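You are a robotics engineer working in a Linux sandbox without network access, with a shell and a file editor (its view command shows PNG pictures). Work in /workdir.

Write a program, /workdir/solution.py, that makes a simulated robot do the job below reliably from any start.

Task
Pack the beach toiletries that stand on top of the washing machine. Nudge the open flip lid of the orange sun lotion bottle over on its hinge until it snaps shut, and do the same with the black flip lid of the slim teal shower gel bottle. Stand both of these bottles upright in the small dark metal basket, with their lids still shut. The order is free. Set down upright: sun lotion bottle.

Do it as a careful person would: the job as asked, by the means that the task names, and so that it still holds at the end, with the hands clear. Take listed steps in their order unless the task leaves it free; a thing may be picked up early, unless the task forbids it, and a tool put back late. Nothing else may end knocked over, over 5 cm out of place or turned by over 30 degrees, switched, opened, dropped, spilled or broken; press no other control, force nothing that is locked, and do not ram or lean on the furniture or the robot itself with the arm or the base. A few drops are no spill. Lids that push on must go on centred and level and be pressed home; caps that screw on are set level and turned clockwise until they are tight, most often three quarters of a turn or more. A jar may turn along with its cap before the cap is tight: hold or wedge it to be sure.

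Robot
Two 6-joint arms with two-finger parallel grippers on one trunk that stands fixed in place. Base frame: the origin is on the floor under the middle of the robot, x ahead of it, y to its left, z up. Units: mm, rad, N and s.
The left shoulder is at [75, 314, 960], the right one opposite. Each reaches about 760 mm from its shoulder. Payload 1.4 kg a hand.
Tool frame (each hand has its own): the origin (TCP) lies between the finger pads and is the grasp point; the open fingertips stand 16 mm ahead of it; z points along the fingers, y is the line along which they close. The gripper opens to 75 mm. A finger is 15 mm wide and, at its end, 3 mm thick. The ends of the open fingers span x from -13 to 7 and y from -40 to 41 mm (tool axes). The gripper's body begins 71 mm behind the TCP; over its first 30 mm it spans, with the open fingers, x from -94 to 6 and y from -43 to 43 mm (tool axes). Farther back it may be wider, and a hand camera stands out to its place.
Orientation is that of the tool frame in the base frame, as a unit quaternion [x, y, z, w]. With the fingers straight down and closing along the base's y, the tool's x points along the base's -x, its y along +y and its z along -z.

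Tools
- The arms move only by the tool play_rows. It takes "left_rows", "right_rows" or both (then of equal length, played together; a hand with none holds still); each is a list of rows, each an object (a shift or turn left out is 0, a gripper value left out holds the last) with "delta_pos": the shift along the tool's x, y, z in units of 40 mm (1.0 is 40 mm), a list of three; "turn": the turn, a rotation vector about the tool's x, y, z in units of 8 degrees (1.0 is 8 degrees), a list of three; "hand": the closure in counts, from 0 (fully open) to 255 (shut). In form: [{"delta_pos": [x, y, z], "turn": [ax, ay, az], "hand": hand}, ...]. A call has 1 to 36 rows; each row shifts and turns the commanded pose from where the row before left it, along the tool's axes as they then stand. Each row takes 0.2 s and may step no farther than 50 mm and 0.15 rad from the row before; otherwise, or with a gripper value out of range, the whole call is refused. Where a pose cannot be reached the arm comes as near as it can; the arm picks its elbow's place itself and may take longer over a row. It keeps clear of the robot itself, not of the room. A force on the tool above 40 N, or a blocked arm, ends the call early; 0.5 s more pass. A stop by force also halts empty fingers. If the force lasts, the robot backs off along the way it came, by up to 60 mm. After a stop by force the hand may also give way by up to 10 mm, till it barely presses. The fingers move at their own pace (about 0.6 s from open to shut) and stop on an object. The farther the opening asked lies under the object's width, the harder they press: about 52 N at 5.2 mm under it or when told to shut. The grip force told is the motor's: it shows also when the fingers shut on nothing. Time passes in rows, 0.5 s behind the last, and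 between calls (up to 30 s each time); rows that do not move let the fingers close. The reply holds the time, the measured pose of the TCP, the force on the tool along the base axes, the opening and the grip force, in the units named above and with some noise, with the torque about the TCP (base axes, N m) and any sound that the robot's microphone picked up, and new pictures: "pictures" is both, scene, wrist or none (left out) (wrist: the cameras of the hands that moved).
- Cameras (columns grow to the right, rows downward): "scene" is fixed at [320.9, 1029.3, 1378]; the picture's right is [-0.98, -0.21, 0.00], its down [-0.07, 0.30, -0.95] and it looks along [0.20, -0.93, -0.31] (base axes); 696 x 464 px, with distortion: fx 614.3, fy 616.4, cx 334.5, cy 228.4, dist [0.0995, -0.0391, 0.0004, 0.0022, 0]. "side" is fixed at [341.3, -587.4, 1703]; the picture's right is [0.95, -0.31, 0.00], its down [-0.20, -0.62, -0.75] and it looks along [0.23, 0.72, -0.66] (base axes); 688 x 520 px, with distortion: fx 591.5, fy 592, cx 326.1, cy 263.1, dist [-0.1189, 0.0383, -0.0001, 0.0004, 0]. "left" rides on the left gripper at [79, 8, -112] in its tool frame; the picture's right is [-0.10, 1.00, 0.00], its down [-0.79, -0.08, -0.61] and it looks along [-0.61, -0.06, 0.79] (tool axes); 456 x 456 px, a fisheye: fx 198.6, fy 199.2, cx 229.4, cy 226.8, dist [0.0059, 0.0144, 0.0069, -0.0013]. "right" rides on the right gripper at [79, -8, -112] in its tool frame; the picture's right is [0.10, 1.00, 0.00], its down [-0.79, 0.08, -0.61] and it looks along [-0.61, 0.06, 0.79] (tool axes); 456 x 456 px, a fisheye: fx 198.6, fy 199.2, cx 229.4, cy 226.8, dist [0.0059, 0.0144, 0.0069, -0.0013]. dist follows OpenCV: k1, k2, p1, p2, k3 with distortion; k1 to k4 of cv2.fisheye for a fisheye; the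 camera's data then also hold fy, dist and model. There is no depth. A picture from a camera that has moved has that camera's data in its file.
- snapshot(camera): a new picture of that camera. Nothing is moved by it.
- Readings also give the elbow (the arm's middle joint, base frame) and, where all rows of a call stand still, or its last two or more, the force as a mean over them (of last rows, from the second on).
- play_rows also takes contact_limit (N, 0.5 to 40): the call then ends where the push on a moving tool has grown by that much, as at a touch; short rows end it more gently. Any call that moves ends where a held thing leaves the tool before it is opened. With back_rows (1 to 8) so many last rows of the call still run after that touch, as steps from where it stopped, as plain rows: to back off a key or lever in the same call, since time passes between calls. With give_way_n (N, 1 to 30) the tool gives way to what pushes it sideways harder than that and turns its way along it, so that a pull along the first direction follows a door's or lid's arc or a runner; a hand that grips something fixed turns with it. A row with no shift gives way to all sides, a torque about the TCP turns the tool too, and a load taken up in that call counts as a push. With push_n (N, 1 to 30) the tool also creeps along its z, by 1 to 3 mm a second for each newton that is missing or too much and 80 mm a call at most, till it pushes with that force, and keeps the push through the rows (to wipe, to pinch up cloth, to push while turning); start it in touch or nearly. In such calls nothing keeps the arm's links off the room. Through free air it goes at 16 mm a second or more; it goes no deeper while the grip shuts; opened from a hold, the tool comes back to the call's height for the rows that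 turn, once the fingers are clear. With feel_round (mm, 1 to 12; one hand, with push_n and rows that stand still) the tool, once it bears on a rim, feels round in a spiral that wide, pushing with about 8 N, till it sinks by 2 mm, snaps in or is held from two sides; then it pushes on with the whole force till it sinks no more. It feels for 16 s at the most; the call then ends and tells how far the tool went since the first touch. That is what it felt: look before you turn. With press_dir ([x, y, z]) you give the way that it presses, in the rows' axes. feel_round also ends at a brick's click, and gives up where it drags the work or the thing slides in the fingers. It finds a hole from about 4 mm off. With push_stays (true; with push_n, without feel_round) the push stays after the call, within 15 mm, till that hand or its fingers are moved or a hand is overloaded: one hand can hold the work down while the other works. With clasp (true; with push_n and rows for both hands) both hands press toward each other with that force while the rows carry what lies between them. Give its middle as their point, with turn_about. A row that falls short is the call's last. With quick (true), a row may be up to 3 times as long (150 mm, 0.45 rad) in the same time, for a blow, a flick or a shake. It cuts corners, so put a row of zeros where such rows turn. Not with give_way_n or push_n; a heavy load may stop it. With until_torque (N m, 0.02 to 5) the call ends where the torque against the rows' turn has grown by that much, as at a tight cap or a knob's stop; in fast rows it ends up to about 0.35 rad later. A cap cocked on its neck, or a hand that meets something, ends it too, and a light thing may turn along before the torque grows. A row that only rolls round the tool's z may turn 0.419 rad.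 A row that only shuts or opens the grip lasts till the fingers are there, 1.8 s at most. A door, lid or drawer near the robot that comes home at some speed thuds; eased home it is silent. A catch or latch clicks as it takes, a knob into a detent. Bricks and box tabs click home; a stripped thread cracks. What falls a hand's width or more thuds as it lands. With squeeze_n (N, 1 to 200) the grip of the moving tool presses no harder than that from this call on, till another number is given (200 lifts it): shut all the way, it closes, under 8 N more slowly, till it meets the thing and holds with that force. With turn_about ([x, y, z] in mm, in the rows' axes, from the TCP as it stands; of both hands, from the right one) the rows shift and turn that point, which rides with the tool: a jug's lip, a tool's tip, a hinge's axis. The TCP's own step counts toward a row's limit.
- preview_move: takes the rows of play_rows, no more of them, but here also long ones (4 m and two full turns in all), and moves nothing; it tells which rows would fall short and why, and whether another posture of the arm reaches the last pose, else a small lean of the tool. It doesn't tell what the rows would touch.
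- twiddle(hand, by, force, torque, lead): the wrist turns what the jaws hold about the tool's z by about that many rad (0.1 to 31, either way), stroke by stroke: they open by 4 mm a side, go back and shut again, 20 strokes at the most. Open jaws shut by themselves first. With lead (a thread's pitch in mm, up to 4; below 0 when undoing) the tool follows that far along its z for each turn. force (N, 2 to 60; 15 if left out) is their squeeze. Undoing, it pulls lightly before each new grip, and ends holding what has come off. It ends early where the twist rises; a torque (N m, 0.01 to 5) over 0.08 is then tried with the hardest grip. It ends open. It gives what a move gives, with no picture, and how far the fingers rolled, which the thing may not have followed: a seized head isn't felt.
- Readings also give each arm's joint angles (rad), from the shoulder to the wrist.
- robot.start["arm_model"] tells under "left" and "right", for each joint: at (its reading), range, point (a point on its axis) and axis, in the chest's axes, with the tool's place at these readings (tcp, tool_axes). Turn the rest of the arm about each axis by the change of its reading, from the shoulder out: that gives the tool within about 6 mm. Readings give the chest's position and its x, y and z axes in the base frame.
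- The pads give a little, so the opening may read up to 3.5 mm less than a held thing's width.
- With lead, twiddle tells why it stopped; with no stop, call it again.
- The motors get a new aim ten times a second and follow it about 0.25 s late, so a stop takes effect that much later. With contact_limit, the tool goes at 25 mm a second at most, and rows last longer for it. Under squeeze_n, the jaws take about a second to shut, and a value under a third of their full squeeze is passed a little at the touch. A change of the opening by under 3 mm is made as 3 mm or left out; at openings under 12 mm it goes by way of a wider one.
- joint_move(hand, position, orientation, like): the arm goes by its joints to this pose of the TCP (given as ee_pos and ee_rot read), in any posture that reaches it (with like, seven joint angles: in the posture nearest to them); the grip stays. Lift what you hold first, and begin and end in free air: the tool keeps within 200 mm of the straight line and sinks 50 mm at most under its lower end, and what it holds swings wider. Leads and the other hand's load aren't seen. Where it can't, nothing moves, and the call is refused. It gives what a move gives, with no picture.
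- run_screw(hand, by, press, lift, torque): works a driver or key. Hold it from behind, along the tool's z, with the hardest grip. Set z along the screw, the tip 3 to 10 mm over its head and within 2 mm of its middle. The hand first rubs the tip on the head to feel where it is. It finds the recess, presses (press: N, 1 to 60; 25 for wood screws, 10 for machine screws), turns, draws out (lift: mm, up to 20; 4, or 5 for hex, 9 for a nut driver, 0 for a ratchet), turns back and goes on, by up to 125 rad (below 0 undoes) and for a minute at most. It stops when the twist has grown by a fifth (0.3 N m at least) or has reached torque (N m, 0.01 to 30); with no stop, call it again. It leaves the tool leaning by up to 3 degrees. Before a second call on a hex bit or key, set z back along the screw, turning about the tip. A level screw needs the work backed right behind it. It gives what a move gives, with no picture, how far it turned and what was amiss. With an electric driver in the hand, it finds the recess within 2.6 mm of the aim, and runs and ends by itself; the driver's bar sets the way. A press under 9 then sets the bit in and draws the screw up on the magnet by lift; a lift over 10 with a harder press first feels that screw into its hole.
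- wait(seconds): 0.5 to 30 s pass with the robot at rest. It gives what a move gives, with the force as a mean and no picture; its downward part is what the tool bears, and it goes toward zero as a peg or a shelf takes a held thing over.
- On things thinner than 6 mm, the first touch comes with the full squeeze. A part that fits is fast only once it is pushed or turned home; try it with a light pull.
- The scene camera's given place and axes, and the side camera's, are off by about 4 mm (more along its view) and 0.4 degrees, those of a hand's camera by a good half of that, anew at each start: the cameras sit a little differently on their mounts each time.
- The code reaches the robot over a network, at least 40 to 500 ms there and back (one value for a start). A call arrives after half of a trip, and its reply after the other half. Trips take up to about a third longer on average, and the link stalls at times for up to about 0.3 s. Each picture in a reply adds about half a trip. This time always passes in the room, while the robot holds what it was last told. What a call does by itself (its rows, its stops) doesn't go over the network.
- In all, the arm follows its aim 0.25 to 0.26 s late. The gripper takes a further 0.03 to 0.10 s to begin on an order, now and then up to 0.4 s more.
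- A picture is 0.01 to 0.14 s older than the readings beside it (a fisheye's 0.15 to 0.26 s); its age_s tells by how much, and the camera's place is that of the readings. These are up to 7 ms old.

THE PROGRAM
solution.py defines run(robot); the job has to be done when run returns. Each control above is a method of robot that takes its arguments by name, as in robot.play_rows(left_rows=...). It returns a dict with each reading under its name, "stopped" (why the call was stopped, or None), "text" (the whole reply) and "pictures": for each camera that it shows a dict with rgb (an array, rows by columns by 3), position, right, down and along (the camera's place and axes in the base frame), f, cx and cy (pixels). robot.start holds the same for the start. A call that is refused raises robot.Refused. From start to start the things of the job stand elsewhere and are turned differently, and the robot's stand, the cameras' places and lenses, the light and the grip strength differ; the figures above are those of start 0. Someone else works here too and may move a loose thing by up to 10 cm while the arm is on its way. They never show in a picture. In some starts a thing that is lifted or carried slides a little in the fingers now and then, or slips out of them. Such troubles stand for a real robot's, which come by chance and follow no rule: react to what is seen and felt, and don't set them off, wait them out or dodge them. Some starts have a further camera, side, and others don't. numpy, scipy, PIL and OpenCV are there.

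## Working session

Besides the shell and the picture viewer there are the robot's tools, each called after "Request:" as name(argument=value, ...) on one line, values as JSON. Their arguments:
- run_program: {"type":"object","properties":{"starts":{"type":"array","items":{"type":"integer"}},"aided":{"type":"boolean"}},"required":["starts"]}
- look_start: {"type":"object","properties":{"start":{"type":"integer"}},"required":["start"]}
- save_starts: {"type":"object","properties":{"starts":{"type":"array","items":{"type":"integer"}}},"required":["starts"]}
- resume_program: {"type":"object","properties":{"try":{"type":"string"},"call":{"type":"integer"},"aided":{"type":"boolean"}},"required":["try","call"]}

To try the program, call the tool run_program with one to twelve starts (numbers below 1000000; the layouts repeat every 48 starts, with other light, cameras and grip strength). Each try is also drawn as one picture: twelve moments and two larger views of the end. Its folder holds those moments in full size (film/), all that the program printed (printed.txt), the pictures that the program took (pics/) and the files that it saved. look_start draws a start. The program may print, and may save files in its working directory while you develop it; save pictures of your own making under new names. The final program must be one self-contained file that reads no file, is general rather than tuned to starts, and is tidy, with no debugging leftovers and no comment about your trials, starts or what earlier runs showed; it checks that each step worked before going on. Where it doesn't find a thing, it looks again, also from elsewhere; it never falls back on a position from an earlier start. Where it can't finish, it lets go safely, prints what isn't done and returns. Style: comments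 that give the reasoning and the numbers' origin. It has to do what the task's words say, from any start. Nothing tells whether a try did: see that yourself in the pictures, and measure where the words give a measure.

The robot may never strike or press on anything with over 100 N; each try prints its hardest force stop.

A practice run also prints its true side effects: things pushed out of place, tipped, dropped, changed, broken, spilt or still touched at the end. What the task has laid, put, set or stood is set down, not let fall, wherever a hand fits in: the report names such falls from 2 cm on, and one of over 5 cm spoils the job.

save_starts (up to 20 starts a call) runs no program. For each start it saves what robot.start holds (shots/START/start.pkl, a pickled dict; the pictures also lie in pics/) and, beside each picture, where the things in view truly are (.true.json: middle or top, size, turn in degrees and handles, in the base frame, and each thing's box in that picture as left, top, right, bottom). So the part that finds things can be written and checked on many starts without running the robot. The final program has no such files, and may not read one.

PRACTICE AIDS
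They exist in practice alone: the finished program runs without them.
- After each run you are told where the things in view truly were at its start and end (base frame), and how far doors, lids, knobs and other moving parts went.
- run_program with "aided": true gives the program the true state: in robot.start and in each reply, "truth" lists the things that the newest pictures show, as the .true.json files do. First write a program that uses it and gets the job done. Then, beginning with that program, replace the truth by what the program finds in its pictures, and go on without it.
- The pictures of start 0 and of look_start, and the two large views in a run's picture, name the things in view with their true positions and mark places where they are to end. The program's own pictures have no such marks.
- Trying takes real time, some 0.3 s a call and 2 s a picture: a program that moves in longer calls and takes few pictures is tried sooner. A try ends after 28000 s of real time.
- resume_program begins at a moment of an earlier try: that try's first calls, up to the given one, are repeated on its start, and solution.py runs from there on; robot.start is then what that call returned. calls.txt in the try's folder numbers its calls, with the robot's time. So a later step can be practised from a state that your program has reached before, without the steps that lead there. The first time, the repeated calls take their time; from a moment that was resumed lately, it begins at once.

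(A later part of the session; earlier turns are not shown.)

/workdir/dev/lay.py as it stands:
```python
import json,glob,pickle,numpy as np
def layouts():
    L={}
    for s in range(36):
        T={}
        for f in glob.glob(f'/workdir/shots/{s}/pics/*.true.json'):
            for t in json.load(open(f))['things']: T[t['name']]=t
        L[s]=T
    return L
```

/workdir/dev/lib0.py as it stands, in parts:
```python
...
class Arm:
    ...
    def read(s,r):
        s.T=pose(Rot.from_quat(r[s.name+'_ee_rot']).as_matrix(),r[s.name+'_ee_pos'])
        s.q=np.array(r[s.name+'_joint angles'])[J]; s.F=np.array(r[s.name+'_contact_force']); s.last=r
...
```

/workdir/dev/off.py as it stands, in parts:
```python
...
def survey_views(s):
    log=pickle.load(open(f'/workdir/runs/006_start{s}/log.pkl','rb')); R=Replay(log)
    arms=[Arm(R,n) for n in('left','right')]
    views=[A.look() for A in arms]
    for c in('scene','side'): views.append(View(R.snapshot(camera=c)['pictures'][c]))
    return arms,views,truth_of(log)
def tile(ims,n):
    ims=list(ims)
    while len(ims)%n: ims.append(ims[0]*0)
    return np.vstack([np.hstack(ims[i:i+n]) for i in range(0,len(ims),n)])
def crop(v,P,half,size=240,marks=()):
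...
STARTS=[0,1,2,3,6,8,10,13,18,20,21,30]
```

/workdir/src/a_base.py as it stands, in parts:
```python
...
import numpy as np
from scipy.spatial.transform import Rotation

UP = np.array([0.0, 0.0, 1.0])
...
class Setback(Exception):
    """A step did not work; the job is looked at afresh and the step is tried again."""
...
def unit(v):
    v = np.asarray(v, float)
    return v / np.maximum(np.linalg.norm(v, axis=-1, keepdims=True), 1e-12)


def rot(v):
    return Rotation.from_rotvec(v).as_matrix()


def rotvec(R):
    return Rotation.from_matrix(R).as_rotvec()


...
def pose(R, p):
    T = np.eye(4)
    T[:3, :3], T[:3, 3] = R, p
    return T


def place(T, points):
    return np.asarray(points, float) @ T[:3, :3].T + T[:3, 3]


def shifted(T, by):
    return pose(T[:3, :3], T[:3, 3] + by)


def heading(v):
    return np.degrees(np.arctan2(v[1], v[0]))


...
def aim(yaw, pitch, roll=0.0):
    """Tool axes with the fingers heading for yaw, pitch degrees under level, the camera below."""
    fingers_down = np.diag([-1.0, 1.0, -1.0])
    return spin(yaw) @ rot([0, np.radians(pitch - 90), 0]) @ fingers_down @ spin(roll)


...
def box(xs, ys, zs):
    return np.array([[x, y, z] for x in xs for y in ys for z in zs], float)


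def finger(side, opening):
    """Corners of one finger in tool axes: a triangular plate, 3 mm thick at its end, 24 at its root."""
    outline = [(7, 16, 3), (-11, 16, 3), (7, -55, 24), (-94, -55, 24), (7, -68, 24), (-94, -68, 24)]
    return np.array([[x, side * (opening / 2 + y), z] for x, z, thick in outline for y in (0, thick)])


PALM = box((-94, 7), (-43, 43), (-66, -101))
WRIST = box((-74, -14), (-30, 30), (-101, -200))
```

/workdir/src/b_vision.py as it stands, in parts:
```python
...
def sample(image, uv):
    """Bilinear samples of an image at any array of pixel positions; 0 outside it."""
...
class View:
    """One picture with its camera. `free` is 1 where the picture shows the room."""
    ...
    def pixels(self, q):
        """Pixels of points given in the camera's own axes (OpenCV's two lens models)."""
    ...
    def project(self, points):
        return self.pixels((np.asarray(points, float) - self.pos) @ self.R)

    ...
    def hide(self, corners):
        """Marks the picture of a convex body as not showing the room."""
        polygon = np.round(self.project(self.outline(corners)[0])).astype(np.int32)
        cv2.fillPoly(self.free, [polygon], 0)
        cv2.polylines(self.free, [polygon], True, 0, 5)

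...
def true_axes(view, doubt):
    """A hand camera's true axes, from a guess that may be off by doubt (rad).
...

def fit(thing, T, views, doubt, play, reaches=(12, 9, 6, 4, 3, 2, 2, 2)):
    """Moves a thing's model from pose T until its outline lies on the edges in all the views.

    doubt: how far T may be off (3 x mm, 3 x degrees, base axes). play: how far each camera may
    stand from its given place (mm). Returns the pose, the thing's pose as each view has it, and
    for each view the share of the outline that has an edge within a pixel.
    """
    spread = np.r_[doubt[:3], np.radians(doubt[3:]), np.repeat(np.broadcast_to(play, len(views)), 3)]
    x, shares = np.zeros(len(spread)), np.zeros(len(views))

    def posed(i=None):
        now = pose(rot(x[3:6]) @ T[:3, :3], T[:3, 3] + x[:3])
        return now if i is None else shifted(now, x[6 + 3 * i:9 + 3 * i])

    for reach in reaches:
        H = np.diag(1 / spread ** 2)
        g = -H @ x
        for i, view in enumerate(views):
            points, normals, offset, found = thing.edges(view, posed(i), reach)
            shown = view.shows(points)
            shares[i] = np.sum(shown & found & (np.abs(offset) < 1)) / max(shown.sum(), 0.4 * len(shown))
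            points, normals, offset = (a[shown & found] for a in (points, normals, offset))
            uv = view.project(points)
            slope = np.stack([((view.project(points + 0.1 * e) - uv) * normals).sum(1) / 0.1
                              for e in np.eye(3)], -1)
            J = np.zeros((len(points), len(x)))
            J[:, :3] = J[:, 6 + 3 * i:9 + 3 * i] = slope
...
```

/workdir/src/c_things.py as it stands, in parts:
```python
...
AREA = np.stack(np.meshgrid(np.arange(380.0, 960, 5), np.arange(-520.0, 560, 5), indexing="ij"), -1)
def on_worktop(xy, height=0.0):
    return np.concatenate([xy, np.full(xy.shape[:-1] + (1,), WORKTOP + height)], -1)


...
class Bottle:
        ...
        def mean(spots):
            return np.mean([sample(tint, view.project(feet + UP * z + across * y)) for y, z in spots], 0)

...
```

View /workdir/start0/pics/000_scene.png

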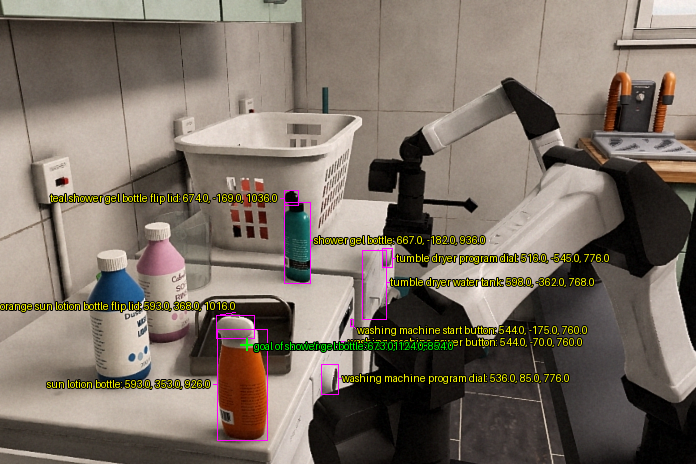

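View /workdir/start0/pics/000_side.png

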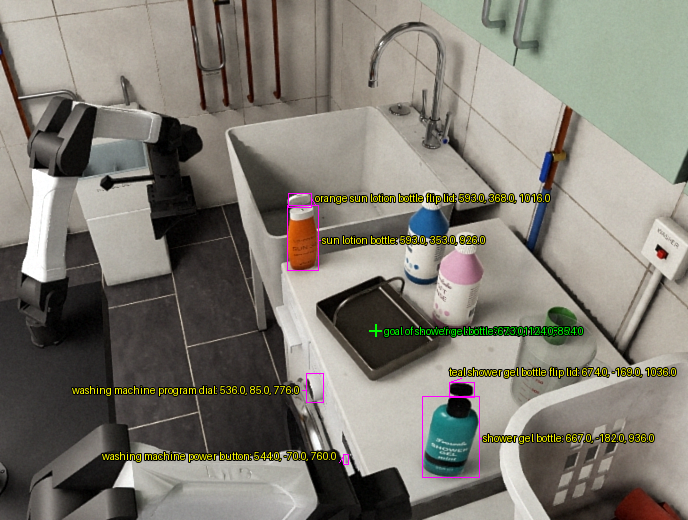

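```bash
cd /workdir/dev; cat > t6.py <<'E'
from lay import layouts
import numpy as np
L=layouts()
for s,T in L.items():
    o=T.get('sun lotion bottle'); t=T.get('shower gel bottle'); b=T.get('top basket'); d=T.get('washing machine program dial')
    f=lambda x,k:'none' if x is None else '%3.0f,%4.0f y%4.0f'%(x[k][0],x[k][1],x.get('yaw',0))
    print(s,'O',f(o,'centre'),'T',f(t,'centre'),'B',f(b,'top'),'dial',d and d['pivot'][:2])
print(L[0].keys())
print(L[0]['top basket'])
E
python3 t6.py; cat ../shots/0/pics/*scene*.true.json | head -c 1500
```

```text
0 O 593, 353 y   2 T 667,-182 y -28 B 673, 124 y-166 dial [546.0, 85.0]
1 O 521, 198 y  82 T 613,-286 y -81 B 603,  -1 y 171 dial [496.0, -15.0]
2 O 682, 348 y-174 T 584,-135 y 113 B 592,  96 y-143 dial [496.0, 85.0]
3 O 562, 295 y  67 T 517,-117 y -93 B 587,  99 y 112 dial [496.0, 85.0]
4 O 599, 175 y 173 T 650,-156 y -72 B 596,  35 y-100 dial [496.0, 35.0]
5 O 657, 276 y -69 T 538,-166 y 150 B 606,  47 y-165 dial [496.0, 35.0]
6 O 668, 235 y -55 T 693,-189 y 147 B 590,  47 y  73 dial [496.0, 85.0]
7 O 609, 174 y-161 T 622,-254 y 173 B 649, -31 y  32 dial [546.0, -15.0]
8 O 674, 232 y  21 T 700,-161 y-116 B 590,  16 y  97 dial [496.0, -15.0]
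9 O 630, 337 y 134 T 709,-123 y  73 B 595, 124 y-107 dial [496.0, 85.0]
10 O 559, 328 y-161 T 596, -82 y -41 B 594, 137 y -86 dial [496.0, 85.0]
11 O 600, 238 y  16 T 696,-225 y -59 B 592,   3 y  29 dial [496.0, 35.0]
12 O 575, 204 y  79 T 631,-214 y-106 B 585,  41 y -80 dial [496.0, -15.0]
13 O 700, 157 y -88 T 581,-216 y-154 B 695, -42 y  -1 dial [546.0, 35.0]
14 O 561, 248 y-177 T 537,-157 y 127 B 595,  27 y-151 dial [496.0, 35.0]
15 O 528, 191 y  80 T 572,-148 y  26 B 584,   8 y 106 dial [496.0, -15.0]
16 O 548, 161 y-138 T 521,-188 y-112 B 596, -34 y -85 dial [496.0, -15.0]
17 O 723, 235 y 105 T 582,-160 y-132 B 660,  40 y-173 dial [546.0, -15.0]
18 O 582, 310 y  70 T 722,-113 y-163 B 626, 157 y -94 dial [546.0, 85.0]
19 O 628, 201 y -53 T 581,-123 y-132 B 609,  41 y -98 dial [496.0, 35.0]
20 O 736, 244 y 167 T 577,-252 y-169 B 592, -14 y -29 dial [496.0, -15.0]
21 O 670, 190 y  95 T 625,-217 y  96 B 633, -31 y 102 dial [546.0, 35.0]
22 O 680, 251 y 139 T 682,-208 y  15 B 604,  94 y  88 dial [496.0, 35.0]
23 O 695, 214 y -79 T 640,-221 y -96 B 593,  11 y 151 dial [496.0, 35.0]
24 O 697, 295 y 148 T 647,-236 y 132 B 651,  70 y  83 dial [546.0, 35.0]
25 O 740, 249 y -17 T 671,-261 y -44 B 585, -34 y  29 dial [496.0, -15.0]
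26 O 589, 128 y -33 T 660,-260 y 142 B 599, -29 y  89 dial [496.0, -15.0]
27 O 564, 203 y  62 T 530,-183 y -29 B 618, -11 y  12 dial [496.0, 35.0]
28 O 570, 273 y-107 T 687,-188 y  17 B 618, -50 y -93 dial [496.0, 35.0]
29 O 526, 236 y -61 T 665,-184 y -80 B 597,  19 y 126 dial [496.0, 35.0]
30 O 560, 241 y -84 T 680,-237 y -13 B 599, -61 y -15 dial [496.0, -15.0]
31 O 730, 220 y 102 T 704,-173 y-124 B 645,  45 y-160 dial [546.0, 35.0]
32 O 647, 214 y-102 T 653,-140 y 175 B 685, -21 y -90 dial [546.0, -15.0]
33 O 542, 192 y 143 T 583,-117 y  75 B 614,  54 y -92 dial [496.0, 35.0]
34 O 738, 246 y 177 T 591,-282 y -61 B 611, -83 y  84 dial [496.0, -15.0]
35 O 612, 310 y  -1 T 710,-131 y -86 B 607, 107 y 104 dial [496.0, 35.0]
dict_keys(['orange sun lotion bottle flip lid', 'teal shower gel bottle flip lid', 'sun lotion bottle', 'top basket', 'shower gel bottle', 'washing machine start button', 'tumble dryer water tank', 'tumble dryer program dial', 'washing machine power button', 'washing machine program dial', 'tumble dryer power button'])
{'name': 'top basket', 'top': [673.0, 124.0, 854.0], 'size': [154.0, 194.0], 'yaw': -166.0}
{"time_s": 0.0, "things": [{"name": "orange sun lotion bottle flip lid", "centre": [593.0, 368.0, 1016.0], "handles": [[593.0, 365.0, 1030.0]], "moves": "turns", "axis": [-1.0, -0.03, 0.0], "pivot": [593.0, 366.0, 1002.0], "now": 80.0, "shut_open": [0.0, 150.0], "box": [216, 315, 254, 338]}, {"name": "teal shower gel bottle flip lid", "centre": [674.0, -169.0, 1036.0], "handles": [[672.0, -172.0, 1050.0]], "moves": "turns", "axis": [-0.88, 0.47, 0.0], "pivot": [673.0, -171.0, 1022.0], "now": 80.0, "shut_open": [0.0, 150.0], "box": [284, 190, 298, 205]}, {"name": "sun lotion bottle", "centre": [593.0, 353.0, 926.0], "size": [66.0, 36.0, 152.0], "yaw":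 2.0, "tilt": 0, "foot_top_z": [850.0, 1001.0], "box": [217, 329, 267, 440]}, {"name": "top basket", "top": [673.0, 124.0, 854.0], "size": [154.0, 194.0], "yaw": -166.0}, {"name": "shower gel bottle", "centre": [667.0, -182.0, 936.0], "size": [66.0, 36.0, 172.0], "yaw": -28.0, "tilt": 0, "foot_top_z": [850.0, 1022.0], "box": [284, 202, 310, 283]}, {"name": "washing machine start button", "centre": [544.0, -175.0, 760.0], "handles": [[542.0, -175.0, 760.0]], "moves": "slides", "axis": [1.0, 0.0, 0.0], "now": -0.0, "shut_open": [0.0, 2.0], "box": [350, 319, 353, 326]}, {"name": "tumble dryer water tank", "centre": [598.0, -362.0, 768.0], "handles": [[502.0, -360.0, 751.0]], "moves": "slides", "axis": [-1.0, 0.0, 0.0], "now": 0.0, "shut_open": [0.0, 200.0], "box": [362, 250, 386, 319]}, {"name": "tumble dryer program dial", "centre":
```

```bash
cd /workdir/dev; cat > t7.py <<'E'
from off import *
np.set_printoptions(suppress=True,precision=2)
arms,views,T=survey_views(0)
A=arms[0]
print(A.zero,A.limits,A.axes,A.pivots,A.zero_tool,sep='\n')
ims=[]
for s in (0,13,20,6):
    arms,views,T=survey_views(s)
    ims+= [np.ascontiguousarray(v.rgb[::-1,::-1,::-1]) for v in views[:2]]
cv2.imwrite('m1.png',tile(ims,4))
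E
python3 t7.py
```

```text
[-0.76  0.48  1.59  1.05  1.58 -0.75]
[[-2.58  3.02]
 [-1.54  2.06]
 [ 0.03  3.05]
 [-1.54  1.54]
 [ 0.03  3.11]
 [-2.06  2.06]]
[[ 0.    0.   -1.  ]
 [-0.69  0.73  0.  ]
 [-0.69  0.73  0.  ]
 [-0.69  0.73  0.  ]
 [ 0.73  0.69  0.02]
 [-0.01 -0.02  1.  ]]
[[  60.   300.1  919.2]
 [  74.6  313.8  960.1]
 [ 163.7  398.1 1193.9]
 [ 340.7  565.3 1128.1]
 [ 370.3  593.3 1054.7]
 [ 341.8  566.7 1018.8]]
[[ -1.    -0.     0.01 298.6 ]
 [ -0.     1.     0.02 568.8 ]
 [ -0.01   0.02  -1.   887.5 ]
 [  0.     0.     0.     1.  ]]
```

View /workdir/dev/m1.png

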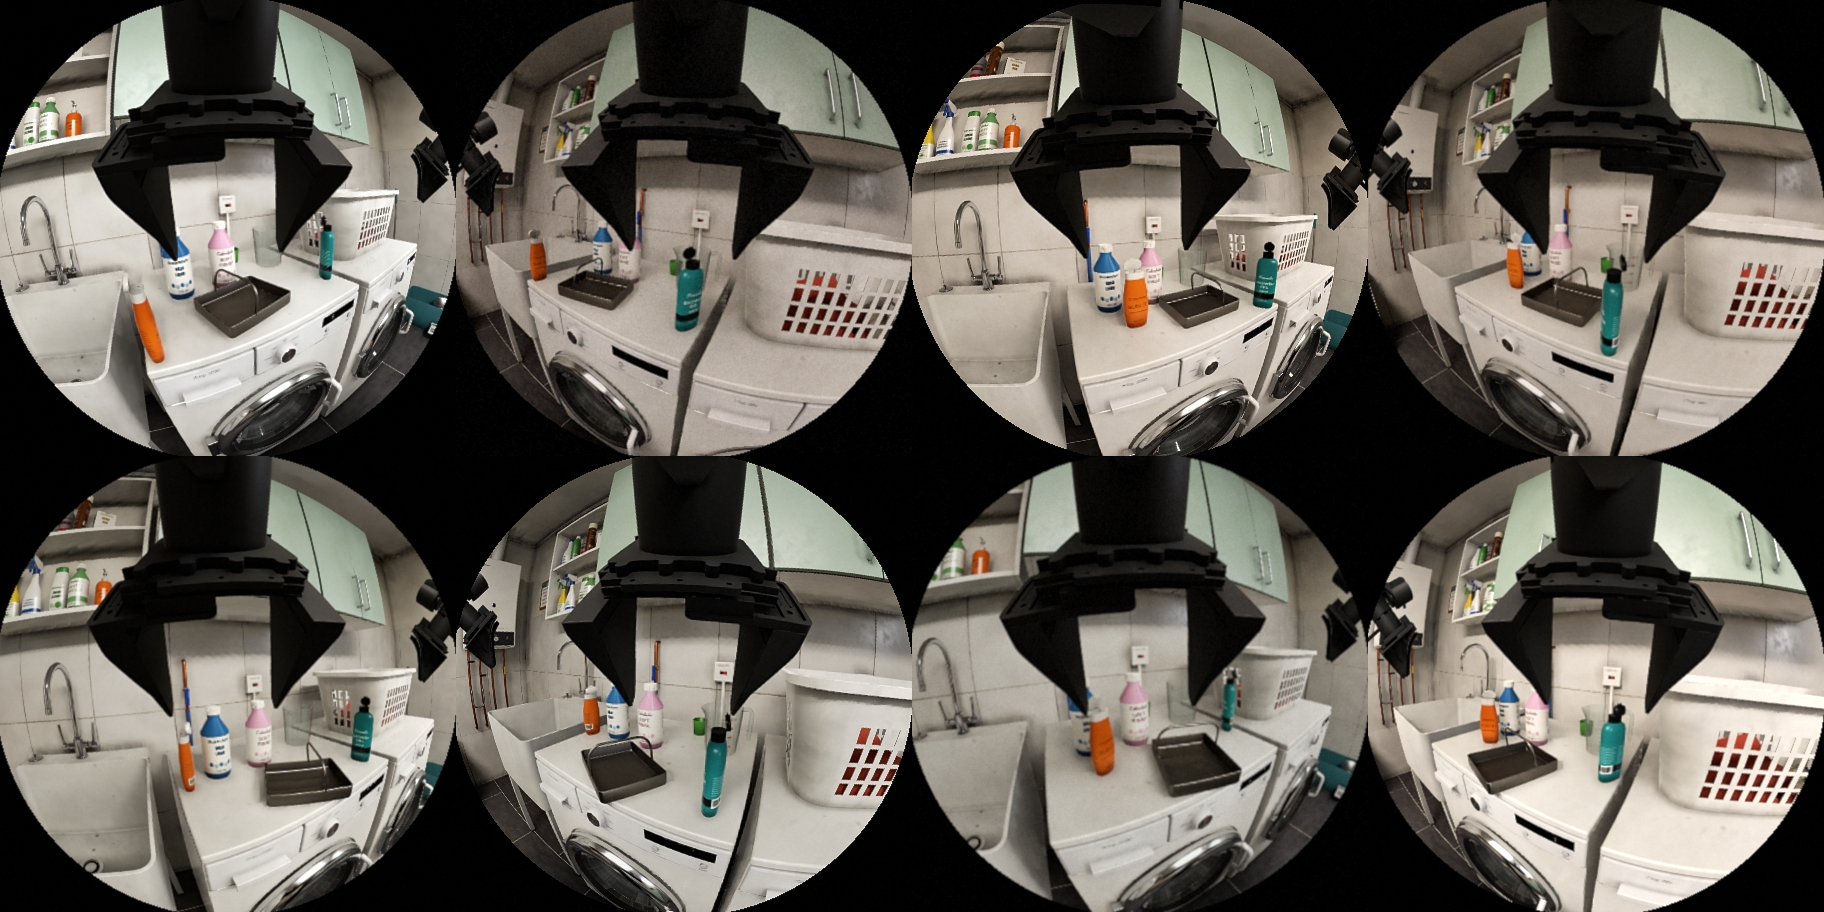

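```bash
cd /workdir; cp -r src src_old; python3 - <<'E'
import re
a=open('src/a_base.py').read()
a=a.replace("from scipy.spatial.transform import Rotation","from scipy.spatial import ConvexHull\nfrom scipy.spatial.transform import Rotation")
a=a.replace('''    T = np.eye(4)
    T[:3, :3], T[:3, 3] = R, p
    return T
''','''    """A 4 x 4 pose, or a stack of them."""
    T = np.zeros(np.broadcast_shapes(np.shape(R)[:-2], np.shape(p)[:-1]) + (4, 4))
    T[..., :3, :3], T[..., :3, 3], T[..., 3, 3] = R, p, 1
    return T
''')
a=a.replace("return pose(T[:3, :3], T[:3, 3] + by)","return pose(T[..., :3, :3], T[..., :3, 3] + by)")
a=a.replace('''def heading(v):''','''def between(a, b, shares):
    """Poses on the straight way from a to b."""
    turn = rotvec(a[:3, :3].T @ b[:3, :3])
    shares = np.asarray(shares, float)[..., None]
    return pose(a[:3, :3] @ rot(shares * turn), a[:3, 3] + shares * (b[:3, 3] - a[:3, 3]))


def distance(a, b):
    """From pose to pose in mm, where a radian counts like 300 mm."""
    return max(np.linalg.norm(a[:3, 3] - b[:3, 3]), 300 * np.linalg.norm(rotvec(a[:3, :3].T @ b[:3, :3])))


def heading(v):''')
a=a.replace('''WRIST = box((-74, -14), (-30, 30), (-101, -200))
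''','''WRIST = box((-74, -14), (-30, 30), (-101, -200))
CAMERA = box((-14, 93), (-20, 20), (-98, -128))   # with its stalk


def hand_parts(opening):
    return [finger(-1, opening), finger(1, opening), PALM, WRIST, CAMERA]


def gaps(goals, parts, points):
    """For each tool pose, how far the points stay from the convex parts (tool axes), at the least."""
    least = np.full(len(goals), np.inf)
    for part in parts:
        faces = np.unique(ConvexHull(part).equations.round(5), axis=0)
        normals = np.float32(faces[:, :3] @ np.swapaxes(goals[:, :3, :3], 1, 2))
        offsets = np.float32(faces[:, 3:] - normals @ goals[:, :3, 3:])
        least = np.minimum(least, (normals @ np.float32(points.T) + offsets).max(1).min(1))
    return least
''')
open('src/a_base.py','w').write(a)
b=open('src/b_vision.py').read()
b=b.replace("def fit(thing, T, views, doubt, play, reaches=(12, 9, 6, 4, 3, 2, 2, 2)):","def fit(thing, T, views, doubt, play):")
b=b.replace('''    for reach in reaches:
        H = np.diag(1 / spread ** 2)
        g = -H @ x
        for i, view in enumerate(views):
''','''    # Edges are sought first as far off as the doubt allows, at last within 2 pixels.
    widest = [max(12, 1.5 * max(doubt[:3]) * view.f[0] / np.linalg.norm(T[:3, 3] + 90 * T[:3, 2] - view.pos))
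              for view in views]
    for stage in (1, 0.85, 0.7, 0.55, 0.4, 0.2, 0, 0, 0):
        H = np.diag(1 / spread ** 2)
        g = -H @ x
        for i, view in enumerate(views):
            reach = 2 * (widest[i] / 2) ** stage
''')
open('src/b_vision.py','w').write(b)
E
cat > src/d_arm.py <<'E'


# ------------------------------------------------------------------ the arms

class Arm:
    """One arm. Goals are true tool axes with TCP positions as the motors read them.

    The readings are some degrees and millimetres off. Each look measures the turn (`twist`), and
    things are measured from this hand's camera, so that the shift drops out.
    """

    JOINTS = [0, 1, 3, 4, 5, 6]   # the third of the seven readings is a fixed dummy
    STIFFNESS = np.array([80e3, 80e3, 80e3, 10e3, 10e3, 10e3])   # N mm per rad that a joint trails its aim
    STRAIGHT = 0.38               # the least bend of the elbow that the robot accepts, with a little to spare

    def __init__(self, robot, name):
        self.robot, self.name, self.side = robot, name, 1 if name == "left" else -1
        model, chest = robot.start["arm_model"][name], np.array(robot.start["chest position"])
        self.zero, self.limits, self.axes, self.pivots = (
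            np.array(model[key], float)[self.JOINTS] for key in ("at", "range", "axis", "point"))
        self.axes, self.pivots = unit(self.axes), self.pivots + chest
        self.limits[2, 0] = self.STRAIGHT
        u, _, vt = np.linalg.svd(np.array(model["tool_axes"]).T)
        self.zero_tool = pose(u @ vt, model["tcp"] + chest)
        self.twist, self.looked, self.heard = np.eye(3), False, ""
        self.note(robot.start)
        self.command = self.read.copy()

    def note(self, reply):
        def get(key):
            return np.array(reply[f"{self.name}_{key}"], float)

        self.read = pose(Rotation.from_quat(get("ee_rot")).as_matrix(), get("ee_pos"))
        self.joints, self.opening = get("joint angles")[self.JOINTS], float(get("gripper_width"))
        self.heard += str(reply.get("heard", ""))

    @property
    def tool(self):
        return pose(self.read[:3, :3] @ self.twist, self.read[:3, 3])

    def as_read(self, goal):
        return pose(goal[..., :3, :3] @ self.twist.T, goal[..., :3, 3])

    def radial(self, point):
        """The heading from the shoulder to a point."""
        return heading(point - self.pivots[0])

    def forward(self, joints):
        """Tool poses and Jacobians for rows of joint angles; a radian counts like 200 mm."""
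        R, p, axes, pivots = np.tile(np.eye(3), (len(joints), 1, 1)), 0, [], []
        for axis, pivot, turn in zip(self.axes, self.pivots, (joints - self.zero).T):
            axes.append(R @ axis)
            pivots.append(R @ pivot + p)
            R = R @ rot(turn[:, None] * axis)
            p = pivots[-1] - R @ pivot
        T, axes = pose(R, p) @ self.zero_tool, np.array(axes)
        return T, np.dstack([np.cross(axes, T[:, :3, 3] - pivots), 200 * axes]).transpose(1, 2, 0)

    @staticmethod
    def miss(wanted, T):
        return np.hstack([wanted[:, :3, 3] - T[:, :3, 3],
                          200 * rotvec(wanted[:, :3, :3] @ np.swapaxes(T[:, :3, :3], 1, 2))])

    def solve(self, commands):
        """Joint angles (elbow up) for a stack of poses, and whether each is reached."""
        joints = np.tile([0, 0.6, 1.4, -0.5, np.pi / 2, 0], (len(commands), 1))
        for _ in range(20):
            T, J = self.forward(joints)
            miss, Jt = self.miss(commands, T), np.swapaxes(J, 1, 2)
            step = np.linalg.solve(Jt @ J + 9 * np.eye(6), Jt @ miss[..., None])[..., 0]
            step /= np.maximum(1, np.abs(step).max(1, keepdims=True) / 0.5)
            joints = np.clip(joints + step, self.limits[:, 0] + 0.02, self.limits[:, 1] - 0.02)
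        return joints, np.linalg.norm(miss, axis=1) < 0.5

    def ease(self, goals):
        """For each goal up to 1: the room left for corrections, in reach and at the joints' stops."""
        joints, reached = self.solve(self.as_read(goals))
        room = np.minimum(joints - self.limits[:, 0], self.limits[:, 1] - joints)
        return np.where(reached, np.minimum((room / [0.2, 0.2, 0.45, 0.2, 0.2, 0.2]).min(1), 1), -1)

    def levers(self, joints, point):
        """The torque in each joint for a newton straight down at a point of the tool."""
        T, J = self.forward(joints)
        arm = T[:, :3, :3] @ point
        return -(J[:, 2] + (J[:, 3] * arm[:, 1:2] - J[:, 4] * arm[:, :1]) / 200)

    def play(self, rows, **options):
        for first in range(0, len(rows), 36):
            reply = self.robot.play_rows(**{f"{self.name}_rows": rows[first:first + 36]}, **options)
            self.note(reply)
            if reply["stopped"]:
                self.command = self.read.copy()
                raise Setback(f"the {self.name} arm was stopped: {reply['stopped']}")

    def follow(self, commands, **options):
        """One row for each commanded pose.

        Rows are relative, and the robot shortens those that are out of reach; the commanded pose
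        would then be unknown, so such rows are never sent.
        """
        if not self.solve(commands)[1].all():
            raise Setback(f"the {self.name} arm cannot reach that far")
        rows = []
        for command in commands:
            step, self.command = np.linalg.inv(self.command) @ command, command
            rows.append({"delta_pos": (step[:3, 3] / 40).tolist(),
                         "turn": (np.degrees(rotvec(step[:3, :3])) / 8).tolist()})
        self.play(rows, **options)

    def drive(self, commands, pace):
        """Takes the commanded pose through these, pace mm a row."""
        self.follow(line([self.command, *commands], pace))

    def move(self, *goals, pace=25):
        self.drive([self.as_read(goal) for goal in goals], pace)

    def nudge(self, *goals, gain=1.0, pace=6):
        """Goes on by what is missing to the goals, which also works off joint friction and sag."""
        commands = []
        for goal in goals:
            miss = gain * self.miss(self.as_read(goal)[None], self.read[None])[0]
            commands.append(pose(rot(miss[3:] / 200) @ self.command[:3, :3], self.command[:3, 3] + miss[:3]))
        self.drive(commands, pace)

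    def settle(self, goal, within=1.5):
        for _ in range(6):
            if distance(goal, self.tool) < 3 * within and np.linalg.norm((goal - self.tool)[:3, 3]) < within:
                break
            self.nudge(goal, gain=0.75)

    def grip(self, opening, **options):
        self.play([{"hand": int(round(255 * (1 - opening / 75)))}], **options)

    def look(self):
        """A picture from this hand's camera with its true pose. The pause outlasts the picture's age."""
        self.note(self.robot.wait(seconds=0.5))
        view = View(self.robot.snapshot(camera=self.name)["pictures"][self.name])
        mount = np.linalg.inv(self.read) @ pose(view.R, view.pos)
        for part in hand_parts(self.opening)[:4]:
            view.hide(place(self.read, part))
        view.R = self.tool[:3, :3] @ mount[:3, :3]
        view.R = true_axes(view, 0.03 if self.looked else 0.1)
        self.twist, self.looked = self.read[:3, :3].T @ view.R @ mount[:3, :3].T, True
        view.pos = place(self.tool, mount[:3, 3])
        return view
E
python3 - <<'E'
a=open('/workdir/src/a_base.py').read()
a=a.replace('''def heading(v):''','''def line(poses, pace):
    """Poses at most pace mm apart, from behind the first one through all the others."""
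    counts = [1 + int(distance(a, b) / pace) for a, b in zip(poses, poses[1:])]
    return np.vstack([between(a, b, np.arange(1, n + 1) / n) for a, b, n in zip(poses, poses[1:], counts)])


def heading(v):''')
open('/workdir/src/a_base.py','w').write(a)
E
cd dev; cat > t8.py <<'E'
from off import *
import time
from lay import layouts
np.set_printoptions(suppress=True,precision=2)
arms,views,T=survey_views(0)
A=arms[0]
G=np.array([pose(aim(y,p),[x,200,1000]) for y in range(-70,50,10) for p in (3,15,25,45) for x in range(400,800,10)])
t=time.time(); q,ok=A.solve(G); print(len(G),time.time()-t,ok.mean())
for y in (0,-40,-70):
  G=np.array([pose(aim(y,15),[x,298,970]) for x in range(380,800,20)]); q,ok=A.solve(G); print(y,np.where(ok,q[:,2],0),A.ease(G))
# neighbours
for s in STARTS:
    arms,views,T=survey_views(s); d=np.array(layouts()[s]['washing machine program dial']['pivot'][:2])
    out=f'{s} '
    for off,col in (((284,165),(212,20,0.5)),((284,25),(328,22,0.14))):
        P=np.r_[d+off,850+165]
        out+=' | '+' '.join('%3.0f/%.2f'%tuple(sample(v.hsv,v.project(P))[:2]) for v in views)
        for vs in (views[:2],views[:3]):
            feet=on_worktop(AREA); sc=0
            for v in vs:
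                tint=v.tint(*col); ac=unit(np.cross(feet-v.pos,UP))
                m=lambda sp: np.mean([sample(tint,v.project(feet+UP*z+ac*y)) for y,z in sp],0)
                sc=sc+np.clip(m([(y,z) for y,z in ((-25,150),(0,150),(25,150),(-12,165),(12,165),(0,175),(-20,8),(20,8))])-m([(-52,150),(52,150),(0,195),(0,110)]),0,1)
            k=np.unravel_index(sc.argmax(),sc.shape); out+=' %s %.2f'%((AREA[k]-d-off).astype(int),sc.max())
    print(out)
E
python3 t8.py
```

```text
1920 0.10305333137512207 0.8088541666666667
0 [2.84 2.79 2.73 2.67 2.6  2.53 2.46 2.38 2.3  2.22 2.13 2.04 1.95 1.85
 1.74 1.63 1.51 1.38 1.23 1.06 0.85] [0.4  0.51 0.64 0.78 0.92 1.   1.   1.   1.   1.   1.   1.   1.   1.
 1.   1.   1.   1.   1.   1.   1.  ]
-40 [2.6  2.55 2.5  2.44 2.37 2.3  2.22 2.15 2.06 1.97 1.88 1.78 1.68 1.57
 1.45 1.31 1.16 0.98 0.74 0.   0.  ] [ 0.96  1.    1.    1.    1.    1.    1.    1.    1.    1.    1.    1.
  1.    1.    1.    1.    1.    1.    0.88 -1.   -1.  ]
-70 [1.87 1.81 1.75 1.68 1.61 1.53 1.44 1.35 1.24 1.12 0.97 0.78 0.47 0.
 0.   0.   0.   0.   0.   0.   0.  ] [-1.   -1.    0.34  0.8   0.97  0.95  0.94  0.93  0.93  0.94  0.95  0.68
 -1.   -1.   -1.   -1.   -1.   -1.   -1.   -1.   -1.  ]
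0  |  27/0.19 211/0.53 207/0.74 209/0.70 [-20  -5] 0.90 [-15   0] 1.34 | 334/0.22 352/0.22 344/0.32 336/0.21 [0 0] 0.54 [-15  10] 1.05
1  | 208/0.68 211/0.71  19/0.15 208/0.77 [-20   0] 1.38 [-20   0] 1.74 | 339/0.23 323/0.16 344/0.27 342/0.27 [-10   5] 1.13 [-10   5] 1.77
2  | 208/0.67 208/0.58 208/0.75 208/0.72 [-35   5] 1.04 [ 0 20] 1.37 | 335/0.19  41/0.10 339/0.26 344/0.29 [-35  10] 0.50 [ 0 25] 0.67
3  | 207/0.63 208/0.56 209/0.62 193/0.14 [-20   0] 1.11 [-5 20] 1.39 | 350/0.24  54/0.18 343/0.29 293/0.16 [-45  20] 0.13 [ 0 40] 0.63
6  |  39/0.24 209/0.56 208/0.76 208/0.69 [-55 -70] 0.68 [ 5 20] 1.18 | 341/0.23 344/0.20 343/0.31 348/0.33 [-5 -5] 0.88 [-10 -10] 1.10
8  |  35/0.09 208/0.58 209/0.71  32/0.22 [-20 -15] 0.80 [-10  -5] 1.33 |  25/0.14 335/0.16  44/0.14  30/0.19 [ -5 -10] 0.57 [-10 -10] 0.65
10  |  27/0.29 210/0.60 208/0.75 208/0.68 [-10   0] 0.83 [-10  30] 1.14 | 345/0.28  41/0.07 342/0.31 343/0.25 [-35   5] 0.71 [-15  20] 0.96
13  | 207/0.49 215/0.53 210/0.81 207/0.57 [-40  10] 0.72 [ 0 15] 1.14 | 350/0.20 348/0.21 326/0.28 341/0.20 [  0 -20] 0.38 [10 10] 0.87
18  | 211/0.46 209/0.60 208/0.74 210/0.62 [-25 -30] 0.96 [15 30] 1.22 | 337/0.19  34/0.05 336/0.23 336/0.25 [-30  20] 0.77 [-10   5] 0.80
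20  | 203/0.19 208/0.54 207/0.76  44/0.09 [-20 -20] 0.80 [ 5 20] 1.12 |   2/0.10 338/0.17 342/0.31  17/0.15 [-20 -20] 0.56 [-15 -10] 0.64
21  | 207/0.68 208/0.57 207/0.71 207/0.74 [ 5 -5] 1.18 [5 0] 1.74 | 340/0.20 339/0.18 309/0.28 349/0.35 [5 0] 0.78 [0 0] 0.83
30  | 207/0.68 209/0.58 208/0.58 213/0.23 [-10  -5] 1.36 [-15 -10] 1.86 | 348/0.24 339/0.18 344/0.20 149/0.16 [-10 -10] 0.79 [-20 -15] 1.24
```

```bash
cd /workdir/dev; cat > t9.py <<'E'
from off import *
from lay import layouts
L=layouts(); ims=[]
for s in (1,21,30):
    arms,views,T=survey_views(s); d=np.array(L[s]['washing machine program dial']['pivot'][:2])
    for off in ((284,165),(284,25),(310,-200)):
      for v in (views[0],views[3]):
        c=np.r_[d+off,850]; ac=unit(np.cross(c-v.pos,UP))
        pts=np.array([c+UP*z+ac*y for z in range(0,211,10) for y in (-40,0,40)])
        big=np.array([c+UP*z+ac*y for z in range(0,211,50) for y in range(-60,61,3)])
        ims.append(crop(v,c+UP*100,125,300,[(pts,(0,0,255)),(big,(0,255,0))]))
cv2.imwrite('m1.png',tile(ims,6))
E
python3 t9.py
```

```text
(no output)
```

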